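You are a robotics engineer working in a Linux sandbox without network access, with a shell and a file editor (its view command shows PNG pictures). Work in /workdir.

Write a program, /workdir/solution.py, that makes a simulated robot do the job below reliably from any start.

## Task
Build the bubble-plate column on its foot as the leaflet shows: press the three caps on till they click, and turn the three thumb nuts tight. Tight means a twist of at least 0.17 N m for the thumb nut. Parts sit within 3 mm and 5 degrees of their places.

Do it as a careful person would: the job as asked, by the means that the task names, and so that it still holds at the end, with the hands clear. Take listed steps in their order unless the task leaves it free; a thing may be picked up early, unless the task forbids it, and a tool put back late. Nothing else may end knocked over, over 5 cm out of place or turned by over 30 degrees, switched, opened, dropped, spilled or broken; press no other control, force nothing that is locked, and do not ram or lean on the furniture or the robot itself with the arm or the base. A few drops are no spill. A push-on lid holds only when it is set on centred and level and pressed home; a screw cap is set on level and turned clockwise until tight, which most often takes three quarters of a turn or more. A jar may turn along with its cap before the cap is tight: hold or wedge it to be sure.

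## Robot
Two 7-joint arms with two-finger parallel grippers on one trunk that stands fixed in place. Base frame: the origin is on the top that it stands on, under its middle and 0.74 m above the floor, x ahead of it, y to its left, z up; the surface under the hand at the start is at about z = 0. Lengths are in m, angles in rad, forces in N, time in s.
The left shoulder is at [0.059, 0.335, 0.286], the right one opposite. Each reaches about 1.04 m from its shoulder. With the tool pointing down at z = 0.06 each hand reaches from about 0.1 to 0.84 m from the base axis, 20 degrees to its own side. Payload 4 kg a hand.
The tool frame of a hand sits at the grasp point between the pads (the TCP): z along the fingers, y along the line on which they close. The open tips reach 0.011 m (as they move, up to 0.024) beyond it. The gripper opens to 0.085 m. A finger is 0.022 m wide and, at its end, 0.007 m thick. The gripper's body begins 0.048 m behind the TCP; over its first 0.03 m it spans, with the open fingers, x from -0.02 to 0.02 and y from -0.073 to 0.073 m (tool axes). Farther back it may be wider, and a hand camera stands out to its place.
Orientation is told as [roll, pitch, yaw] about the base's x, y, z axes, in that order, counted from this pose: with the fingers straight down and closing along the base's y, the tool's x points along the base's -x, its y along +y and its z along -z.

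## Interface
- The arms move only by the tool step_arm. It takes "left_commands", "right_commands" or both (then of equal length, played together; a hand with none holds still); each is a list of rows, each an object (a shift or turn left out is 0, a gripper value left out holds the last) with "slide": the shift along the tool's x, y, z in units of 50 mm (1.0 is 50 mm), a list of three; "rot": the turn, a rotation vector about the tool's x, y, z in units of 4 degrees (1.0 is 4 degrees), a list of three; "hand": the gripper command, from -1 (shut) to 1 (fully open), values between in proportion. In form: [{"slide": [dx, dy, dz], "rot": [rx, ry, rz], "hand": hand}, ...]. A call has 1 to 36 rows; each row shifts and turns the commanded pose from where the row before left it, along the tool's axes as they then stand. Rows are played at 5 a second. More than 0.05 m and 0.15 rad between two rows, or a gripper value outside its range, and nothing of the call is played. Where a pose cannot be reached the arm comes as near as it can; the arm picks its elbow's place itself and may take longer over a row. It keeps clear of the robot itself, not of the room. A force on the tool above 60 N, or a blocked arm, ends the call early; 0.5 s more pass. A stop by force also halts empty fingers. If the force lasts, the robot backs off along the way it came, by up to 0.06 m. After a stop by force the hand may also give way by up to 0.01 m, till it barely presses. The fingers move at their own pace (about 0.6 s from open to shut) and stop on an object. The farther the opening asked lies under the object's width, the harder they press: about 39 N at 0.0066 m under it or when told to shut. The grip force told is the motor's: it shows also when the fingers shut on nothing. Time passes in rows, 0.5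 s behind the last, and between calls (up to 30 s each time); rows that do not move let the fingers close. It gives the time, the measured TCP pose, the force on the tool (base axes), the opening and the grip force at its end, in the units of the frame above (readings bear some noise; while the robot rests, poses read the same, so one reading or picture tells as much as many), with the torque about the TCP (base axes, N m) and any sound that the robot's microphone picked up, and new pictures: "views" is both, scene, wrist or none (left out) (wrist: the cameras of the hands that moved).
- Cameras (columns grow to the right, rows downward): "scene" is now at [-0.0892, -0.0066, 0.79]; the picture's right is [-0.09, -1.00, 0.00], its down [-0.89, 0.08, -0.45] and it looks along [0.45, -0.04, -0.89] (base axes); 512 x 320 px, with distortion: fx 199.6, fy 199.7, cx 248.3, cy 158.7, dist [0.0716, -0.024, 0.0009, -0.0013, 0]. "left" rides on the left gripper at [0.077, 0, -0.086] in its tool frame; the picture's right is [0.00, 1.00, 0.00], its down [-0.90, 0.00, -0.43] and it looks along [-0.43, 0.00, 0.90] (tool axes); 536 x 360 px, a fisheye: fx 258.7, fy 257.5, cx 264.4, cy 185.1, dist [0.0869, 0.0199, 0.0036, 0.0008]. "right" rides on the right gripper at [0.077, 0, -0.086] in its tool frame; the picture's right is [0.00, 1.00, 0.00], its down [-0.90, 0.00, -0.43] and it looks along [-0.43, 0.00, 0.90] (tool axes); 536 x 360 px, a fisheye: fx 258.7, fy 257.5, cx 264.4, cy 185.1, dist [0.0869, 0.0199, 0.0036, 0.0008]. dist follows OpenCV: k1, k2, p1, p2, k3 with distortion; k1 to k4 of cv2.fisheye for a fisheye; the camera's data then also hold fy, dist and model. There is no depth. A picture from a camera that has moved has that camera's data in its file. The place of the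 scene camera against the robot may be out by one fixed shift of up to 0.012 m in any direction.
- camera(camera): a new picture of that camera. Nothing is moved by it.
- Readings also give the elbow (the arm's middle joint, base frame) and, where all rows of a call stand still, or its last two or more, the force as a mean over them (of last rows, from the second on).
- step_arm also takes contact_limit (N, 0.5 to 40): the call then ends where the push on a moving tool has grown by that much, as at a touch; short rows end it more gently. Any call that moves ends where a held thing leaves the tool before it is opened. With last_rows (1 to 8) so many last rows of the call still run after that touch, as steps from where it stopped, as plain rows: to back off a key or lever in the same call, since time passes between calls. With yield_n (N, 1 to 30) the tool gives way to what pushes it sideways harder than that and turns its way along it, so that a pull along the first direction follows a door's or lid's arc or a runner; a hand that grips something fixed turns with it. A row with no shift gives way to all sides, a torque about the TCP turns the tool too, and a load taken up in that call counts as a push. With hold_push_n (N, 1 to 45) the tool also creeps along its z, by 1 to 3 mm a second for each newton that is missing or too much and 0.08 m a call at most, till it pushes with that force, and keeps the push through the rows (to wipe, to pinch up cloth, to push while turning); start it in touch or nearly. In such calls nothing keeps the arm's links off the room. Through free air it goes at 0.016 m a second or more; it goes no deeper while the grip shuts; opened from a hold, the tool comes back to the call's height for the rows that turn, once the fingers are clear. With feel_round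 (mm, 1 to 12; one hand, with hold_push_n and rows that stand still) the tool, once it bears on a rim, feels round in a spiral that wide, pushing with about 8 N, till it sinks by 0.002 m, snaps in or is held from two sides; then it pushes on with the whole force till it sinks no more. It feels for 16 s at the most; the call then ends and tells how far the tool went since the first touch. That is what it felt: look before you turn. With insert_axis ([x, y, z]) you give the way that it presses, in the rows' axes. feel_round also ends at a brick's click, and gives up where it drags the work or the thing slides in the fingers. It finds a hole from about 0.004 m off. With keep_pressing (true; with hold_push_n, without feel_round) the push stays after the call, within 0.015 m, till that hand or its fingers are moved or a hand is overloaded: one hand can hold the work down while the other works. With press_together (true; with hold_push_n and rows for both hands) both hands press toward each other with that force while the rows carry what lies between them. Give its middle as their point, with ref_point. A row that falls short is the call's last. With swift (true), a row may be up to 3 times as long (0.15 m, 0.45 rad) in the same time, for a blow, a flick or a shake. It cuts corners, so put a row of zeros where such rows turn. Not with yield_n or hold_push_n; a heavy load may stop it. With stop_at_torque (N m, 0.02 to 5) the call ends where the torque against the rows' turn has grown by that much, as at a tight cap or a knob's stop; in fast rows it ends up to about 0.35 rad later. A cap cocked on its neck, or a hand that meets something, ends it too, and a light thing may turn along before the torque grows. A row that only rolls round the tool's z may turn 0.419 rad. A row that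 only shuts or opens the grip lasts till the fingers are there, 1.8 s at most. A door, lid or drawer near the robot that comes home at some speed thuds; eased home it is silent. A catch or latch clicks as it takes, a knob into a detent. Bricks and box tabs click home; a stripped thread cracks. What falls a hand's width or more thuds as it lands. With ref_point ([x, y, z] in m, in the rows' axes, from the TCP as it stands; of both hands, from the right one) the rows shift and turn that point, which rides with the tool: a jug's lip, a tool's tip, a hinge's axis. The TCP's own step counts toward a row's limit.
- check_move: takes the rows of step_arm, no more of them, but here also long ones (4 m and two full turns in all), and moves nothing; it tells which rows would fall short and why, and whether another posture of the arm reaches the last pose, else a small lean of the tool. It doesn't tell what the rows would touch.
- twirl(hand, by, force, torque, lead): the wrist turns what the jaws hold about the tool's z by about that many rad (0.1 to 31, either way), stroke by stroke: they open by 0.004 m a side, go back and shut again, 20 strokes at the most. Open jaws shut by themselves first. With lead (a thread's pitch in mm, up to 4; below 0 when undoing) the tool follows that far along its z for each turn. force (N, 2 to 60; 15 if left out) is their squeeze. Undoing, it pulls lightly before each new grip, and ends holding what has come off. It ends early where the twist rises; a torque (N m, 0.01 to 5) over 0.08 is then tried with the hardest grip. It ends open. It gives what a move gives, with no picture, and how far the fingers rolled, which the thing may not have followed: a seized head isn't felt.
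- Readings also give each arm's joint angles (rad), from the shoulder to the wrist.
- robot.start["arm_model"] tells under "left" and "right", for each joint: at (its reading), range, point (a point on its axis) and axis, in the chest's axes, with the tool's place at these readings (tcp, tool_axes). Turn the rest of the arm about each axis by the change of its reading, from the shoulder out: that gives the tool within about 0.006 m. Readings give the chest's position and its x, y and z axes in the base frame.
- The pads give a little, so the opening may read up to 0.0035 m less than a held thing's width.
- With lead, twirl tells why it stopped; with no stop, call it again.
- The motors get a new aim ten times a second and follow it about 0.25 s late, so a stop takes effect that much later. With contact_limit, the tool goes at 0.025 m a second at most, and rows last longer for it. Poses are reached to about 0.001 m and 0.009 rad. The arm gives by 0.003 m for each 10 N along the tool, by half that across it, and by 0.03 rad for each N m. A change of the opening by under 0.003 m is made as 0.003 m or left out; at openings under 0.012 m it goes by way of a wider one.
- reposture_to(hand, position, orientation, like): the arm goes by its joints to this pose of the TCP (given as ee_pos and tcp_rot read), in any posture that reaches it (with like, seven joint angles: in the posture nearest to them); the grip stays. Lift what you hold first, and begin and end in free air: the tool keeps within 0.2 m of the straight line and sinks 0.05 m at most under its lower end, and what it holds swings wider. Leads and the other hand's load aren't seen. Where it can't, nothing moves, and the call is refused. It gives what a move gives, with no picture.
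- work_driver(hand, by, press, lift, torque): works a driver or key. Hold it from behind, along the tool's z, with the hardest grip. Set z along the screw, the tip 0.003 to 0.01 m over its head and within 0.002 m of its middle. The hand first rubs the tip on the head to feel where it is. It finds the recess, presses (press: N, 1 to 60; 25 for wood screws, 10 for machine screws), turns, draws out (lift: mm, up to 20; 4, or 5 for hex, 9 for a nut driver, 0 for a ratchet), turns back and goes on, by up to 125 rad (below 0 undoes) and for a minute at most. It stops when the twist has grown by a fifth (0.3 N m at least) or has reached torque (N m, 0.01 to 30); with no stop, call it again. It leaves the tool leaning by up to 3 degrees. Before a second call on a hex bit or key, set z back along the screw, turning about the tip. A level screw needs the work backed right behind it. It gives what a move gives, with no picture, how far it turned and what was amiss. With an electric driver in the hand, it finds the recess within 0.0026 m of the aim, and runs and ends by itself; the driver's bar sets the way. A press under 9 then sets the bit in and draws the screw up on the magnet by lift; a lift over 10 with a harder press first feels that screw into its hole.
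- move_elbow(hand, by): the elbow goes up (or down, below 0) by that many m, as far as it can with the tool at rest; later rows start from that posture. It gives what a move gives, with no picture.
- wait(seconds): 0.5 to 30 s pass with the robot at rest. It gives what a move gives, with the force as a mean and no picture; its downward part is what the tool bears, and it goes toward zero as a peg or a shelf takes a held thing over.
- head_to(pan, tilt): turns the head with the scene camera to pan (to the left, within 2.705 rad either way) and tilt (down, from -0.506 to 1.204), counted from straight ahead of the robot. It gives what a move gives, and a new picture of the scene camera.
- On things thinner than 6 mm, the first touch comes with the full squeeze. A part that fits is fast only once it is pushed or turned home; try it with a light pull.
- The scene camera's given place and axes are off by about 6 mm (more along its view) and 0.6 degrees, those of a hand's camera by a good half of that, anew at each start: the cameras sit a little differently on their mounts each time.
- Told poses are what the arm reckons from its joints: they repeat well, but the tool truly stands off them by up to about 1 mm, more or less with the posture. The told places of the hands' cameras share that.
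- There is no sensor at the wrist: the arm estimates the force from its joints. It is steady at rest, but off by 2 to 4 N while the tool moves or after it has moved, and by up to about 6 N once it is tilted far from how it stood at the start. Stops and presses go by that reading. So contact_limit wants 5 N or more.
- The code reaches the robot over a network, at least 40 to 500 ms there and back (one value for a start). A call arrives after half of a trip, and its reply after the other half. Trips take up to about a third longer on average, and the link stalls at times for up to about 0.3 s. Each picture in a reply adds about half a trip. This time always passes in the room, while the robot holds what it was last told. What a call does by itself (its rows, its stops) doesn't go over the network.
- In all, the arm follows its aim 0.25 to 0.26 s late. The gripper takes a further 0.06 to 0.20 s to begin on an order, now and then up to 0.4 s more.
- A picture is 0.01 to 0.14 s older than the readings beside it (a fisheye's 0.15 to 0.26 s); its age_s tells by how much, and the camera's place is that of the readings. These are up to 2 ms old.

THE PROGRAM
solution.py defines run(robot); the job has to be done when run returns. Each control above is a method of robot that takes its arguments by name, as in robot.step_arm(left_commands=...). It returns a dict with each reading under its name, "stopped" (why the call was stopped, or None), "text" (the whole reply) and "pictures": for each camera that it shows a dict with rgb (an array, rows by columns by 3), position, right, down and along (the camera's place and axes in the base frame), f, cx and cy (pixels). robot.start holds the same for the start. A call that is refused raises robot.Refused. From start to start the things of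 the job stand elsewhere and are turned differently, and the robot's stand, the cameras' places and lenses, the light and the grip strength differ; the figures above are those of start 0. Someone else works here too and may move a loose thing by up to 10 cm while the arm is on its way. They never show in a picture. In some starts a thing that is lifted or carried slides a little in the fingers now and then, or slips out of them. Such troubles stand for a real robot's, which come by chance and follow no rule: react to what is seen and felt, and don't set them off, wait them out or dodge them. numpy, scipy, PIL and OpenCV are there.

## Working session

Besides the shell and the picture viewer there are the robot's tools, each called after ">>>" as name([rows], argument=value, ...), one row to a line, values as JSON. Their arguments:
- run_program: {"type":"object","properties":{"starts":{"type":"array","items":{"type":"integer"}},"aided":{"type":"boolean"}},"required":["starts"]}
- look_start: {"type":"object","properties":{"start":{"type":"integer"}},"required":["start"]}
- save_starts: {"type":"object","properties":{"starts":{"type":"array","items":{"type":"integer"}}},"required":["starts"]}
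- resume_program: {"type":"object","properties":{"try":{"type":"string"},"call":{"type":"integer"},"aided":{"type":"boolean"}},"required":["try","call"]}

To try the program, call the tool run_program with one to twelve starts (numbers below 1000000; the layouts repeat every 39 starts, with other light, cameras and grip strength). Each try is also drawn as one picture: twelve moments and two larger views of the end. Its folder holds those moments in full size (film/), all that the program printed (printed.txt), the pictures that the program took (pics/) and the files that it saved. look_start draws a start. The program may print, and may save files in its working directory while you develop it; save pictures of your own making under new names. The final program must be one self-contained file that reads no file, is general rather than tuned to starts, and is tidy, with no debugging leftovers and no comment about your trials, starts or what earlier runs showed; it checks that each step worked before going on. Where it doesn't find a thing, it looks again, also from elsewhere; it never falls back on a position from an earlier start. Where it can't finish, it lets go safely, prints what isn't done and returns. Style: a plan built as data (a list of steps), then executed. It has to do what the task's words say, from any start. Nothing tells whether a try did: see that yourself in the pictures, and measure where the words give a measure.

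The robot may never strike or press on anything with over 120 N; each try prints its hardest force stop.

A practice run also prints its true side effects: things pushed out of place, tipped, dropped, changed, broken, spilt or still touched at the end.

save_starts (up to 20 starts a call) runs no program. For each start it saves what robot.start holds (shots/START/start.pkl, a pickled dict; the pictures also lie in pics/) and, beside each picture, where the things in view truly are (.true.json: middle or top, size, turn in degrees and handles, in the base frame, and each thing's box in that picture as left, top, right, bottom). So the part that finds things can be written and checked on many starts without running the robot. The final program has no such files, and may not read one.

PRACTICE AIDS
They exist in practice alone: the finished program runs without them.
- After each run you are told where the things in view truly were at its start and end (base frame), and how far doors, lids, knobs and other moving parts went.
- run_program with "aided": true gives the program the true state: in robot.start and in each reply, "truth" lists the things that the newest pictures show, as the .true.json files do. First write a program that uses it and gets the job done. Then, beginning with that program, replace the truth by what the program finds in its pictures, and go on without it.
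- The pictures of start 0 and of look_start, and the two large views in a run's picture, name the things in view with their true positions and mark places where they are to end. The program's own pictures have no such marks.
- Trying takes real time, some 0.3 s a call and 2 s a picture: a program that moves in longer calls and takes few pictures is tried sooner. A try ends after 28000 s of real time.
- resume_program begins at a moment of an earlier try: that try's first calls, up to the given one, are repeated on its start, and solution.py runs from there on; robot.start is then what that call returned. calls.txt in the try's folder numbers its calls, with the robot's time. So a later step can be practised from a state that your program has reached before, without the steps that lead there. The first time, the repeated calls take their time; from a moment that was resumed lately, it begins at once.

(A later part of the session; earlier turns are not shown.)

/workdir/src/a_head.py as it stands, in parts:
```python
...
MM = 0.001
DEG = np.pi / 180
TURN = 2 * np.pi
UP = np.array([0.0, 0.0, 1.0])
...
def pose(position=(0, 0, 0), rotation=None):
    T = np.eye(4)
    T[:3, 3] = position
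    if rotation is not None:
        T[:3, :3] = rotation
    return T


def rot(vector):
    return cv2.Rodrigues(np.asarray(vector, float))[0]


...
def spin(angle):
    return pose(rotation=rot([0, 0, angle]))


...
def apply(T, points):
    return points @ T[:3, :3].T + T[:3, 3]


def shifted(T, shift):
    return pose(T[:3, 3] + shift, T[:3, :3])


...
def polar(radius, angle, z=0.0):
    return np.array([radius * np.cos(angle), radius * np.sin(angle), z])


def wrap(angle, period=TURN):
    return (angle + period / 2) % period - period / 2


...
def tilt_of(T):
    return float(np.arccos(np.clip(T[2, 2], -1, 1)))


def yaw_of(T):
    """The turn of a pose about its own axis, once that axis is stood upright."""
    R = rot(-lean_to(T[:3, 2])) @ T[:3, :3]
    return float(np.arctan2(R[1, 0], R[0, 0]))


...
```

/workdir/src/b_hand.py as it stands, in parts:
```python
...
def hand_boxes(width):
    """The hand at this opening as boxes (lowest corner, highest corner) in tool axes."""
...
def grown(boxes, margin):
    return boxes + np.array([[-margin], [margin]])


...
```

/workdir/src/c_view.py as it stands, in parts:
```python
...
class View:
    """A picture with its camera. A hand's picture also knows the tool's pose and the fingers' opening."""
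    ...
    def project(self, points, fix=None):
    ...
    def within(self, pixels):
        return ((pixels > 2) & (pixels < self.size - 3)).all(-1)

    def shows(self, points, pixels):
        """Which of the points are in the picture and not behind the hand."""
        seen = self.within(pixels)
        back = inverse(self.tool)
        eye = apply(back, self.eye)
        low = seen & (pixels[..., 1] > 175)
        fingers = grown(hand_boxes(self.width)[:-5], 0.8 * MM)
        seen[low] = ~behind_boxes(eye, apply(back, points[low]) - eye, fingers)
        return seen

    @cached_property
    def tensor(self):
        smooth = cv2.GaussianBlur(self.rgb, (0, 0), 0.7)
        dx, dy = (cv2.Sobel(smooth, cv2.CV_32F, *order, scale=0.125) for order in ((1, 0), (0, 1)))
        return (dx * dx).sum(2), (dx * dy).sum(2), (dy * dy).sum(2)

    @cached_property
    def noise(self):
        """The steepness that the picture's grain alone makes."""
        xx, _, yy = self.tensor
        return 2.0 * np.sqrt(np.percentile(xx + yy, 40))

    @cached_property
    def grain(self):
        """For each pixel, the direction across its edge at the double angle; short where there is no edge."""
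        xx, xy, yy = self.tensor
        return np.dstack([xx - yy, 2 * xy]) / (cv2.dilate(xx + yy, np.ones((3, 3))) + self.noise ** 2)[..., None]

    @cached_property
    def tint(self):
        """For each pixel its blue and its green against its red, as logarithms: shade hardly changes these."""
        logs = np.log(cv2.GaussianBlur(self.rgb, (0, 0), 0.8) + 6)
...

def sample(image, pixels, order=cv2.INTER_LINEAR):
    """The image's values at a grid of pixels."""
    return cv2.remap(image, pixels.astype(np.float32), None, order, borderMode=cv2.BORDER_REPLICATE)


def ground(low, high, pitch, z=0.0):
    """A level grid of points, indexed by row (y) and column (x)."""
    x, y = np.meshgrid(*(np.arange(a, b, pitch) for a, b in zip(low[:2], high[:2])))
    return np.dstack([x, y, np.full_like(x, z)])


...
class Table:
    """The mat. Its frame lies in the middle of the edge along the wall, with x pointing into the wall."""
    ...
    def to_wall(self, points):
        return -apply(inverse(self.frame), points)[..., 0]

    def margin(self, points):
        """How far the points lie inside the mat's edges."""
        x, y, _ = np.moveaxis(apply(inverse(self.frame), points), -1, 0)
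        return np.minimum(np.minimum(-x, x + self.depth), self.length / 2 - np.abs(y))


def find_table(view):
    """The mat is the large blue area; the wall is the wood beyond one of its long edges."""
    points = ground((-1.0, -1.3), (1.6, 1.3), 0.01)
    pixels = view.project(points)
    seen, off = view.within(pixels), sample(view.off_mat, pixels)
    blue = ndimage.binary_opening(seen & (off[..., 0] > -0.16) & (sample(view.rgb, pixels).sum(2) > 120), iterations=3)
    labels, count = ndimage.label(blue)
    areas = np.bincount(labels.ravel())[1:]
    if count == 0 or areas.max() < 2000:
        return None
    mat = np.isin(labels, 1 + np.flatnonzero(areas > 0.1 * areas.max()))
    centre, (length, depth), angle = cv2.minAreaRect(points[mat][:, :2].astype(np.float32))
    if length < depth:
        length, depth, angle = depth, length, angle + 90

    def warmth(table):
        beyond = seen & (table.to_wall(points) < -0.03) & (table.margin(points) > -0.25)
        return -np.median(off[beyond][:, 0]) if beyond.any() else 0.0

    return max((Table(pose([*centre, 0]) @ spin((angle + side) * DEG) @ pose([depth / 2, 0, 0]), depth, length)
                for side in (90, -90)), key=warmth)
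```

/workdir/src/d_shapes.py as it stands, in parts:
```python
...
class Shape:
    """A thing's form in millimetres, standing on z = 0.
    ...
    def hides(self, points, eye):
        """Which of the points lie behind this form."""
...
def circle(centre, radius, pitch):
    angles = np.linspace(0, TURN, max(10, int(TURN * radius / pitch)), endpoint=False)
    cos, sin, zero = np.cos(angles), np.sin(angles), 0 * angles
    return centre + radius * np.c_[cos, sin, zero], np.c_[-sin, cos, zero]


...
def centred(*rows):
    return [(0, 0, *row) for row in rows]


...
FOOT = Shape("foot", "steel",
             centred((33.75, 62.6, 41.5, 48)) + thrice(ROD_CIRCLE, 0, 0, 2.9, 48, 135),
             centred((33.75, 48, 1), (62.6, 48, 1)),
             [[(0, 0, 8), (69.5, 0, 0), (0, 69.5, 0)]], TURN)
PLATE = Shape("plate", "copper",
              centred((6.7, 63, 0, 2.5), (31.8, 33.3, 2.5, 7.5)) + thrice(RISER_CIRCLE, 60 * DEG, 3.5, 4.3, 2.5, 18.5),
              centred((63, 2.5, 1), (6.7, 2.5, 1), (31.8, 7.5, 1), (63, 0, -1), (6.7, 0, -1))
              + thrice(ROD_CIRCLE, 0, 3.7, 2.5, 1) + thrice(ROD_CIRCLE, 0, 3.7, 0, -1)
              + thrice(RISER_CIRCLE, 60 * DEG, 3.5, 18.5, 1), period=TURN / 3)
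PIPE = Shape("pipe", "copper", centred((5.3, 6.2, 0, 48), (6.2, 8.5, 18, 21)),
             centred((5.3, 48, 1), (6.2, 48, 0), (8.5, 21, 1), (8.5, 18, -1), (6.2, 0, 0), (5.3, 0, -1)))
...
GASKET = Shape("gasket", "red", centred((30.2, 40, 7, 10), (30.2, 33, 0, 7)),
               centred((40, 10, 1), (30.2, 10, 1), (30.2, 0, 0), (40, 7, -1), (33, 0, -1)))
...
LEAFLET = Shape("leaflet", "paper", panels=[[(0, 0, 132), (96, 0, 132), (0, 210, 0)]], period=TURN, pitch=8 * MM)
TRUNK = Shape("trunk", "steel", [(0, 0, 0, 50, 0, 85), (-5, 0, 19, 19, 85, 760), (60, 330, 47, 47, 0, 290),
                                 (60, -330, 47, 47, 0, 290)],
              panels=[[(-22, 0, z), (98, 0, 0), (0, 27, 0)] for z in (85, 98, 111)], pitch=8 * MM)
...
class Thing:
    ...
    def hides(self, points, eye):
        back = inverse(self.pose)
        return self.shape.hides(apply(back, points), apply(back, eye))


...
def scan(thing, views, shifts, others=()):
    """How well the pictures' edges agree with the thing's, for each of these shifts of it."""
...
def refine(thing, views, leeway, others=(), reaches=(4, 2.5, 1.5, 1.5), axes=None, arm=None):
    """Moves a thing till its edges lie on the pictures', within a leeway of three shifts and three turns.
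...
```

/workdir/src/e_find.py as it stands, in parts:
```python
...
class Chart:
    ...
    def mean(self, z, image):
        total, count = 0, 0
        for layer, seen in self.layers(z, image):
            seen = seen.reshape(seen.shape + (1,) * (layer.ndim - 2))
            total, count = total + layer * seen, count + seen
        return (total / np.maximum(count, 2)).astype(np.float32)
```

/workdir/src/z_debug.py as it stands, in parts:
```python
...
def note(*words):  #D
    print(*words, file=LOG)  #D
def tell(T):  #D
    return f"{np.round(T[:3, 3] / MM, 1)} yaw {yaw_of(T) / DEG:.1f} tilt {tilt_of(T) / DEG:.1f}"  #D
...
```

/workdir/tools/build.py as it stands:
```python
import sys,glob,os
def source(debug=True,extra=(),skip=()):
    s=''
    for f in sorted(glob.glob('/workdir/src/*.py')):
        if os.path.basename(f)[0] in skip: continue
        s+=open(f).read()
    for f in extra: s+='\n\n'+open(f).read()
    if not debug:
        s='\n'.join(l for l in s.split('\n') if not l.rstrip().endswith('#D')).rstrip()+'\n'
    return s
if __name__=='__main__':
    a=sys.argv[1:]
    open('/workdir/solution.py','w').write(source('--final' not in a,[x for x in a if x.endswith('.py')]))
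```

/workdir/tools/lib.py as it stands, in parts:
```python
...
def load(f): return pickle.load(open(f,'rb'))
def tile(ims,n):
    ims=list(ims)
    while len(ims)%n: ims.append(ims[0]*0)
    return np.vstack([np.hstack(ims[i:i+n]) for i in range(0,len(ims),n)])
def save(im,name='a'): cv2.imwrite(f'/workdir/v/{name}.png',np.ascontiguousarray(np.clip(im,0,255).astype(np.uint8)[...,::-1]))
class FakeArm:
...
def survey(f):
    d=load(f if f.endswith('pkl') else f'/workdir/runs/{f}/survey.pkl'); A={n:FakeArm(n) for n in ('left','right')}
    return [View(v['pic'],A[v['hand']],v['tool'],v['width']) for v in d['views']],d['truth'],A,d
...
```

```bash
cd /workdir; cut -c1-190 runs/025_start1/log.txt | grep -v picture | sed 's/F \[[^]]*\]//' | head -48; grep -c move_elbow runs/025*/log.txt
```

```text
      [9] step_arm l=36 p [290.8 547.9 376.4] yaw 176.5 tilt 0.1  w 0.0853 q [-0.6  0.   0.1  1.6 -0.   1.5  0.8]  
      [13] step_arm l=15 p [159.3 603.1 381.1] yaw -110.1 tilt 0.1  w 0.0853 q [-0.8 -0.1  0.4  1.7  0.   1.5 -0. ]  
      [21] step_arm r=31 p [ 345.2 -279.8  380. ] yaw -169.9 tilt 0.0  w 0.0853 q [ 0.4 -0.1  0.2  1.7  0.   1.5 -0. ]  
      [31] step_arm l=18 p [159.3 603.  381.3] yaw -31.9 tilt 0.2  w 0.0853 q [-0.9 -0.1  0.3  1.7  0.   1.5 -1.4]  
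      [37] step_arm l=30 p [ 162.8 -159.6  318.5] yaw 180.0 tilt 0.2  w 0.0853 q [ 1.   0.6 -0.7  1.2  0.4  1.5 -1.6]  
      [39] move_elbow hand=left by=0.25 p [ 163.  -159.5  319.6] yaw 180.0 tilt 0.0  w 0.0853 q [ 1.2  0.5 -0.3  1.2  0.1  1.5 -1.5]  
      [49] step_arm l=36 p [ 162.8 -159.3  320. ] yaw 18.7 tilt 0.2  w 0.0853 q [ 0.9  0.6 -0.9  1.2  0.5  1.5  1.1]  
      [50] step_arm l=5 p [ 163.  -159.5  320.1] yaw -3.7 tilt 0.2  w 0.0853 q [ 0.9  0.6 -1.   1.2  0.5  1.6  1.4]  
      [53] move_elbow hand=left by=0.25 p [ 162.7 -159.4  319.7] yaw -3.7 tilt 0.3  w 0.0853 q [ 1.2  0.5 -0.2  1.2  0.1  1.5  1.8]  
      [54] step_arm l=1 p [ 197.5 -160.5  319.8] yaw -0.1 tilt 0.3  w 0.0853 q [ 1.2  0.5 -0.2  1.2  0.1  1.5  1.8]  
      [59] step_arm l=12 p [413.2 143.4 319.5] yaw 46.4 tilt 0.1  w 0.0853 q [ 0.6  0.2  0.1  1.6 -0.   1.4  1.9]  
      [66] step_arm l=32 p [413.  143.2 319.7] yaw -170.6 tilt 0.2  w 0.0853 q [ 0.8  0.2  0.4  1.6 -0.1  1.4 -0.5]  
      [68] step_arm l=2 p [401.   73.7 320.2] yaw -179.8 tilt 0.2  w 0.0853 q [ 0.9  0.3  0.4  1.5 -0.1  1.4 -0.5]  
      [72] step_arm l=4 p [519.8  73.7 319.5] yaw -179.9 tilt 0.1  w 0.0853 q [ 0.7  0.5  0.4  1.1 -0.2  1.5 -0.4]  
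      [75] step_arm l=7 p [663.8  66.9 304.8] yaw -180.0 tilt 15.1  w 0.0853 q [ 0.6  0.7  0.4  0.9 -0.3  1.3 -0.3]  
      [77] step_arm l=1 p [663.7  65.2 303.3] yaw 180.0 tilt 15.0  w 0.0853 q [ 0.6  0.7  0.4  0.9 -0.3  1.3 -0.3]  
      [84] step_arm l=26 p [157.9 600.4 381.7] yaw -110.1 tilt 0.3  w 0.0853 q [-0.2 -0.2  0.9  1.7  0.1  1.5 -0.1]  
      [86] step_arm l=1 p [159.7 603.2 380. ] yaw -109.6 tilt 0.3  w 0.0853 q [-0.2 -0.1  0.9  1.7  0.1  1.5 -0.1]  
      [91] step_arm r=15 p [ 823.  -104.7  301.9] yaw 149.8 tilt 29.9  w 0.0853 q [ 0.4  0.9  0.3  0.6 -0.2  1.1 -0.7]  
      [94] step_arm r=8 p [ 667.  -149.2  303.1] yaw 179.9 tilt 15.0  w 0.0853 q [ 0.4  0.6  0.2  1.1 -0.1  1.2 -0.2]  
      [98] step_arm r=7 p [ 522.9 -156.4  319.1] yaw -179.9 tilt 0.3  w 0.0853 q [ 0.5  0.4  0.2  1.3 -0.1  1.4 -0.3]  
      [100] step_arm r=4 p [ 402.6 -158.1  318.6] yaw -180.0 tilt 0.2  w 0.0853 q [ 0.6  0.2  0.1  1.6 -0.   1.3 -0.4]  
      [103] step_arm r=4 p [ 285.6 -139.1  318.3] yaw 164.8 tilt 0.3  w 0.0853 q [ 0.7 -0.   0.   1.8  0.   1.3 -1. ]  
      [113] step_arm r=36 p [195.1  69.2 317.7] yaw 0.2 tilt 0.3  w 0.0853 q [ 0.9  0.3 -0.4  1.5  0.1  1.4  1.8]  
      [116] step_arm r=4 p [315.2  69.7 318.1] yaw 0.0 tilt 0.2  w 0.0853 q [ 0.8  0.4 -0.4  1.3  0.2  1.4  2. ]  
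      [118] step_arm r=4 p [435.1  71.8 317.8] yaw 0.0 tilt 0.2  w 0.0853 q [ 0.7  0.6 -0.3  1.   0.2  1.6  2.2]  
runs/025_start1/log.txt:2
runs/025_start35/log.txt:3
runs/025_start9/log.txt:4
```

```bash
cd /workdir; cat >> tools/lib.py <<'E'
def shots(run,first=0,last=999,A=None):
    A=A or {n:FakeArm(n) for n in ('left','right')}; V=[]; T=[]
    for f in sorted(glob.glob(f'/workdir/runs/{run}/v[0-9]*.pkl'))[first:last]:
        d=load(f); p=dict(d['pic']); p['rgb']=cv2.imdecode(p['rgb'],1)
        v=View(p,A[d['hand']],d['tool'],d['width']); v.truth=d['truth']; v.fix=d['fix']; V.append(v)
        for t in d['truth']:
            if not any(u['name']==t['name'] and np.allclose(u['centre'],t['centre'],atol=3e-3) for u in T): T.append(t)
    return V,T,A
def table_of(run): return Table(*load(f'/workdir/runs/{run}/table.pkl'))
def fl(im): return np.ascontiguousarray(im.transpose(1,0,*range(2,im.ndim))[::-1,::-1])
E
cat > /tmp/t.py <<'E'
import sys; sys.path.insert(0,'/workdir/tools')
from lib import *
from collections import defaultdict
R=defaultdict(list)
for f in ('025_start1','025_start35','025_start9','023_start6'):
    V,T,A=shots(f) if f[2]=='5' else survey(f)[:3]
    for t in T:
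        c=np.array(t['centre']); r={'bubble plate':.045,'brass flange':.04,'red gasket':.035,'sight glass':.02,'overflow pipe':.004,'bubble cap':.004,'thumb nut':.007,'peg block':.015,'plate rest':.02}.get(t['name'])
        if r is None: continue
        z=t['foot_top_z'][1]-{'bubble plate':.015,'brass flange':.032,'overflow pipe':.02,'bubble cap':.005,'sight glass':.035}.get(t['name'],0)
        P=circle([c[0],c[1],z],r,r/3)[0]; o=[]
        for v in V:
            px=v.project(P); s=v.shows(P,px)
            if s.any(): o.append(sample(v.off_mat,px[None])[0][s])
        o=np.vstack(o); w=-o[:,0]; g=o[:,1]-0.6*o[:,0]
        R[t['name']].append(f'{w.mean():.2f}/{g.mean():+.2f}')
for k,v in R.items(): print(k,*v)
E
python3 /tmp/t.py
```

```text
bubble plate 0.73/+0.05 0.75/+0.06 0.45/+0.03 0.67/+0.05
overflow pipe 0.52/+0.03 0.47/+0.04 0.98/+0.12 0.51/+0.05
sight glass 0.09/+0.03 0.11/+0.03 0.09/+0.03 0.09/+0.03
red gasket 0.92/-0.14 0.62/-0.11 1.00/-0.14 1.07/-0.15
brass flange 0.68/+0.15 0.73/+0.17 0.82/+0.20 0.75/+0.19
bubble cap 0.56/+0.04 0.56/+0.04 0.55/+0.04 0.69/+0.04 0.59/+0.03 0.72/+0.05 0.60/+0.04 0.62/+0.04 0.60/+0.04 0.65/+0.05 0.60/+0.05 0.50/+0.04
thumb nut 0.48/+0.11 0.69/+0.16 0.56/+0.15 0.77/+0.19 0.59/+0.14 0.60/+0.14 0.50/+0.13 0.53/+0.14 0.58/+0.14 0.73/+0.19 0.51/+0.12 0.52/+0.14
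plate rest 0.75/+0.05 0.82/+0.06 0.83/+0.12 0.70/+0.05
peg block 0.66/+0.10 0.65/+0.09 0.67/+0.10 0.72/+0.11
```

```bash
cd /workdir; python3 - <<'E'
s=open('/workdir/src/c_view.py').read()
a=s.index('    @cached_property\n    def tint(self):'); b=s.index('def sample(')
s=s[:a]+'''    @cached_property
    def tint(self):
        """For each pixel, how much warmer and how much greener than the blue mat it is. Shade hardly changes this."""
        logs = np.log(cv2.GaussianBlur(self.rgb, (0, 0), 0.8) + 6)
        warm = logs[..., 0] - logs[..., 2]
        tint = np.dstack([warm, logs[..., 1] - logs[..., 0] + 0.6 * warm])
        lit = tint[self.rgb.sum(2) > 120]
        mat = np.median(lit[lit[:, 0] <= np.percentile(lit[:, 0], 15)], axis=0)
        for _ in range(4):
            mat = np.median(lit[np.linalg.norm(lit - mat, axis=1) < 0.1], axis=0)
        return tint - mat


'''+s[b:]
s=s.replace("seen, off = view.within(pixels), sample(view.off_mat, pixels)","seen, warm = view.within(pixels), sample(view.tint, pixels)[..., 0]").replace("(off[..., 0] > -0.16)","(warm < 0.16)").replace("-np.median(off[beyond][:, 0])","np.median(warm[beyond])")
s=s.replace("fingers = grown(hand_boxes(self.width)[:-5], 0.8 * MM)","fingers = grown(hand_boxes(round(self.width, 3))[:-5], 0.8 * MM)")
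open('/workdir/src/c_view.py','w').write(s)
E
cat > src/e_find.py <<'E'


# ---------------------------------------------------------------- finding things

GREEN_TO_WARM = {"copper": 0.065, "brass": 0.245, "red": -0.15}
RESTING = np.array([20 * MM, 20 * MM, 0.7 * MM, 0.5 * DEG, 0.5 * DEG, 0])
LEANING = np.array([20 * MM, 20 * MM, 10 * MM, 10 * DEG, 10 * DEG, 0])
TURNING = np.array([0, 0, 0, 0, 0, 10 * DEG])


def likeness(tint, colour):
    """From 0 to 1, how well these tints go with that material."""
    warm, green = tint[..., 0], tint[..., 1]
    if colour == "clear":
        return np.clip((green - 0.1 * warm) / 0.02, 0, 1) * np.clip((0.35 - warm) / 0.1, 0, 1)
    if colour == "steel":
        return np.clip((warm - 0.1) / 0.12, 0, 1) * np.clip((0.9 - warm) / 0.4, 0, 1) * (green < 0.17 * warm)
    ratio = green / np.maximum(warm, 0.1)
    return np.clip((warm - 0.15) / 0.25, 0, 1) / (1 + ((ratio - GREEN_TO_WARM[colour]) / 0.09) ** 4)


class Chart:
    """A part of the mat from above: the mean tint that the views show on a level just over it."""
    PITCH, COARSE, LEVEL = 2 * MM, 4, 12 * MM

    def __init__(self, views, table, low, high, screens=()):
        nodes = ground(low, high, self.PITCH * self.COARSE, self.LEVEL)
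        self.points = self.spread(nodes)
        total, count = np.zeros(self.points.shape[:2] + (2,), np.float32), 0
        self.least = np.full(self.points.shape[:2], np.inf, np.float32)
        for view in views:
            pixels = view.project(nodes)
            seen = view.shows(nodes, pixels)
            for screen in screens:
                seen[seen] = ~screen.hides(nodes[seen], view.eye)
            seen, tint = self.spread(seen) > 0.99, sample(view.tint, self.spread(pixels))
            total, count = total + tint * seen[..., None], count + seen
            self.least = np.where(seen, np.minimum(self.least, tint[..., 0]), self.least)
        self.known = (count >= 2) & (table.margin(self.points) > 0.01)
        self.tint = (total / np.maximum(count, 1)[..., None] * self.known[..., None]).astype(np.float32)
        self.solid = self.known & (self.least > 0.1) & (self.tint[..., 0] > 0.22)
        self.open = self.known.copy()

    def spread(self, coarse):
        return cv2.resize(coarse.astype(np.float32), None, fx=self.COARSE, fy=self.COARSE)

    def cells(self, points):
        """The row and the column of each point, and whether it is on the chart."""
        cells = np.round((points - self.points[2, 2])[:, 1::-1] / self.PITCH).astype(int) + 2
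        return cells, ((cells >= 0) & (cells < self.known.shape)).all(1)

    def footprint(self, points, margin):
        cells, on = self.cells(points)
        empty = np.ones(self.known.shape, np.uint8)
        empty[tuple(cells[on].T)] = 0
        return cv2.distanceTransform(empty, cv2.DIST_L2, 5) * self.PITCH <= margin

    def explain(self, thing, margin=6 * MM):
        self.open &= ~self.footprint(thing.skin, margin)

    def stencil(self, feature, inside, outside):
        kernel = (inside / inside.sum() - outside / outside.sum()).astype(np.float32)
        return cv2.filter2D(feature.astype(np.float32), -1, kernel, borderType=cv2.BORDER_CONSTANT)

    def offsets(self, reach):
        steps = np.arange(-int(reach / self.PITCH), int(reach / self.PITCH) + 1) * self.PITCH
        return np.meshgrid(steps, steps)

    def seeds(self, shape, count):
        """The places that look most like a round patch of this shape's colour and size."""
        outer = shape.rims[:, 2].max()
        radius = np.hypot(*self.offsets(outer + 0.016))
        inside = (radius < outer) & (radius > (0.7 * outer if shape is GASKET else -1))
        response = self.stencil(likeness(self.tint, shape.colour) * self.open, inside, radius > outer + 0.008)
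        peaks = (response == ndimage.maximum_filter(response, int(outer / self.PITCH))) & (response > 0.12) & self.known
        return self.points[peaks][np.argsort(-response[peaks])[:count]] * [1, 1, 0]

    def blobs(self):
        """The places of each patch that is not mat and that no known thing explains."""
        labels, count = ndimage.label(ndimage.binary_opening(self.solid & self.open))
        blobs = [self.points[labels == label] * [1, 1, 0] for label in range(1, count + 1)]
        return [blob for blob in blobs if len(blob) >= 10]


def find_leaflet(chart, table):
    """The leaflet stands by the wall: its lower edge is the one long straight border of the mat there."""
    x, y = chart.offsets(0.24)
    near_wall, best = table.to_wall(chart.points) < 0.36, (0.3, None)
    for yaw in yaw_of(table.frame) + np.arange(-30, 31, 1.5) * DEG:
        back, aside = x * np.cos(yaw) + y * np.sin(yaw), np.abs(y * np.cos(yaw) - x * np.sin(yaw))
        inside = (back > 0) & (back < 0.03) & (aside < 0.207)
        response = chart.stencil(chart.solid, inside, (back > -0.025) & (back < 0.03) & (aside < 0.235) & ~inside)
        cell = np.unravel_index((response * near_wall).argmax(), response.shape)
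        if response[cell] > best[0]:
            best = response[cell], Thing(LEAFLET, pose(chart.points[cell] * [1, 1, 0]) @ spin(yaw) @ pose([0.092, 0, 0]))
    return best[1]


def best_views(views, point, count=6, others=()):
    def shows(view):
        return view.shows(point[None], view.project(point[None]))[0] and not any(
            thing.hides(point[None], view.eye)[0] for thing in others)

    return sorted(filter(shows, views), key=lambda view: ((view.eye - point) ** 2).sum() / abs(view.eye - point)[2])[:count]


def disc(radius, pitch):
    shifts = ground((-radius, -radius), (radius + 1e-6, radius + 1e-6), pitch).reshape(-1, 3)
    return shifts[np.hypot(*shifts[:, :2].T) <= radius]


def slid(thing, views, shifts, others=()):
    """The thing after the best of these shifts, with that shift's score as its support."""
    scores = scan(thing, views, shifts, others)
    return Thing(thing.shape, shifted(thing.pose, shifts[scores.argmax()]), scores.max())


def turned(thing, views, others=()):
    """The thing after the turn about its own axis that suits the views best."""
    poses = [thing.pose @ spin(angle) for angle in np.arange(0, thing.shape.period, 2.5 * DEG)]
    return Thing(thing.shape, max(poses, key=lambda T: scan(Thing(thing.shape, T), views, np.zeros((1, 3)), others)[0]))


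def credit(thing, views, others=()):
    """The thing's support, marked down where the views show another colour on it."""
    points = apply(thing.pose, 0.9 * thing.shape.skin[::len(thing.shape.skin) // 150 + 1] + 0.1 * thing.shape.middle)
    tints = []
    for view in views:
        pixels = view.project(points)
        seen = view.shows(points, pixels)
        for other in others:
            seen[seen] = ~other.hides(points[seen], view.eye)
        tints.append(sample(view.tint, pixels[None])[0][seen])
    tints = np.vstack(tints)
    return thing.support * (0.3 + 0.7 * likeness(np.median(tints, axis=0), thing.shape.colour)) if len(tints) else 0.0


def resting(shape, spot, kind, level=0.0, yaw=0.0):
    """A shape with its middle over the spot: upright, upside down or on its side."""
    rotation = spin(yaw) @ pose(rotation=rot([0, {"upright": 0, "lying": TURN / 4, "inverted": TURN / 2}[kind], 0]))
    skin = apply(rotation, shape.skin)
    return Thing(shape, shifted(rotation, [*(spot - apply(rotation, shape.middle))[:2], level - skin[:, 2].min()]))


def fitted(guesses, views, shifts, others):
    """The best of these guesses after sliding, turning and refining them."""
    found = []
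    for thing in sorted((slid(guess, views, shifts, others) for guess in guesses), key=lambda thing: -thing.support)[:3]:
        leeway = leeway_of(thing)
        thing = refine(thing, views, leeway, others, (5, 3, 2, 1.5) if thing.shape.radius > 0.02 else (2, 1.5))
        found.append(thing)
    thing = max(found, key=lambda thing: thing.support)
    if thing.shape.period:
        thing = refine(turned(thing, views[:3], others), views, leeway_of(thing) + TURNING, others, (2.5, 1.5))
    return Thing(thing.shape, thing.pose, credit(thing, views, others))


def leeway_of(thing):
    if thing.shape.radius > 0.05:
        return LEANING
    return RESTING if abs(thing.pose[2, 2]) > 0.98 else RESTING * [1, 1, 3, 10, 10, 1] + TURNING


def find_large(shape, chart, views, others):
    found = []
    for seed in chart.seeds(shape, 3):
        near = best_views(views, seed + shape.middle, others=others[:1])
        guesses = [resting(shape, seed, "upright", level) for level in ((0, 0.009, 0.018) if shape is PLATE else (0,))]
        if shape is PLATE:
            guesses += [Thing(shape, pose(seed + 0.016 * UP, rot(polar(13 * DEG, k * TURN / 8)))) for k in range(8)]
        found.append(fitted(guesses, near, disc(0.016, 1.5 * MM), others))
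        note("    large", shape.name, tell(found[-1].pose), round(found[-1].support, 2))  #D
        if found[-1].support > SURE:
            break
    return max(found, key=lambda thing: thing.support, default=None)


def find_small(shapes, blob, views, others, levels=(0.0,)):
    """What of these shapes is most likely in the blob."""
    spot = blob.mean(0)
    near = best_views(views, spot + 0.03 * UP, others=others[:1])
    shifts = (blob[:, None] - spot + [[0, 0, 0], [MM, MM, 0]]).reshape(-1, 3)
    found = [fitted([resting(shape, spot, "upright", level) for level in levels], near, shifts, others) for shape in shapes]
    if max(thing.support for thing in found) < SURE:
        for shape in shapes:
            found.append(fitted([resting(shape, spot, "inverted")], near, shifts, others))
            yaws = np.arange(0, TURN, (10 if shape is PIPE else 20) * DEG)
            found.append(fitted([resting(shape, spot, "lying", 0, yaw) for yaw in yaws], near, shifts[::2], others))
    note("    blob", np.round(spot[:2] / MM), len(blob), *(f"{t.shape.name}/{tilt_of(t.pose) / DEG:.0f}/{t.pose[2, 3] / MM:.0f} {t.support:.2f}" for t in found))  #D
    return max(found, key=lambda thing: thing.support)


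SURE, LIKELY = 0.42, 0.25
E
cat > /tmp/t.py <<'E'
import sys; sys.path.insert(0,'/workdir/tools')
from lib import *
ims=[]
for f in sys.argv[1:]:
    V,T,A=shots(f); tb=table_of(f); t0=time.time(); print('=====',f)
    C=apply(tb.frame,np.array([[0,-.6,0],[0,.6,0],[-.8,-.6,0],[-.8,.6,0]]))
    ch=Chart(V,tb,C.min(0),C.max(0)); lf=find_leaflet(ch,tb); L=[t for t in T if t['name']=='leaflet'][0]
    print('leaflet',(lf.pose[:2,3]-L['centre'][:2])*1000,round(wrap(yaw_of(lf.pose)/DEG-L['yaw']-90,360),1),round(time.time()-t0,1))
    ch=Chart(V,tb,C.min(0),C.max(0),[lf]); ch.explain(lf,0.012); ch.explain(Thing(TRUNK,pose()),0.012)
    for s in ch.seeds(FOOT,4):
        v=best_views(V,s+0.048*UP,3)
        ring=Shape('ring','steel',centred((33.75,62.6,41.5,48)),centred((33.75,48,1),(62.6,48,1)))
        r=[slid(Thing(ring,pose(s)),[x],disc(0.02,1.5*MM)) for x in v]
        print('  foot?',s[:2]*1000,[(x.pose[:2,3].round(3).tolist(),round(x.support,2)) for x in r])
    ims+=[cv2.resize(fl(np.dstack([ch.solid*128+ch.open*100,likeness(ch.tint,'steel')*255,likeness(ch.tint,'clear')*255]).astype(np.uint8)),(500,400))]
save(tile(ims,3))
E
python3 /tmp/t.py 025_start1 025_start35 025_start9
```

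```text
===== 025_start1
leaflet [-1.8357  5.4715] -0.4 1.3
  foot? [432.2534   9.467 ] [([0.444, 0.013], np.float64(0.53)), ([0.451, 0.009], np.float64(0.73)), ([0.45, 0.009], np.float64(0.69))]
  foot? [468.2534   9.467 ] [([0.45, 0.012], np.float64(0.19)), ([0.451, 0.009], np.float64(0.74)), ([0.45, 0.013], np.float64(0.26))]
  foot? [ -29.7466 -402.533 ] [([-0.029, -0.409], np.float64(0.17)), ([-0.012, -0.396], np.float64(0.01))]
  foot? [  38.2534 -362.533 ] [([0.05, -0.378], np.float64(0.08)), ([0.044, -0.348], np.float64(0.08)), ([0.02, -0.366], np.float64(0.03))]
===== 025_start35
leaflet [-3.0315 -3.4083] -0.5 1.3
  foot? [193. 134.] [([0.188, 0.151], np.float64(0.54)), ([0.191, 0.153], np.float64(0.58)), ([0.194, 0.153], np.float64(0.64))]
  foot? [195. 178.] [([0.192, 0.159], np.float64(0.23)), ([0.214, 0.173], np.float64(0.31)), ([0.21, 0.167], np.float64(0.24))]
  foot? [  47. -372.] [([0.041, -0.386], np.float64(0.04)), ([0.038, -0.383], np.float64(0.03)), ([0.039, -0.358], np.float64(-0.06))]
  foot? [ 29. 314.] [([0.02, 0.324], np.float64(0.06)), ([0.027, 0.332], np.float64(0.08)), ([0.027, 0.323], np.float64(0.06))]
===== 025_start9
leaflet [-6.1261  6.1851] 0.0 1.4
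  foot? [225. 105.] [([0.238, 0.103], np.float64(0.29)), ([0.239, 0.094], np.float64(0.2)), ([0.236, 0.115], np.float64(0.26))]
  foot? [353. 119.] [([0.34, 0.103], np.float64(0.23)), ([0.355, 0.124], np.float64(0.25)), ([0.343, 0.102], np.float64(0.18))]
  foot? [  31. -349.] [([0.035, -0.342], np.float64(0.11)), ([0.041, -0.365], np.float64(0.13)), ([0.027, -0.347], np.float64(0.0))]
  foot? [ 33.     318.9999] [([0.041, 0.318], np.float64(0.08)), ([0.032, 0.338], np.float64(0.04)), ([0.022, 0.333], np.float64(0.03))]
```

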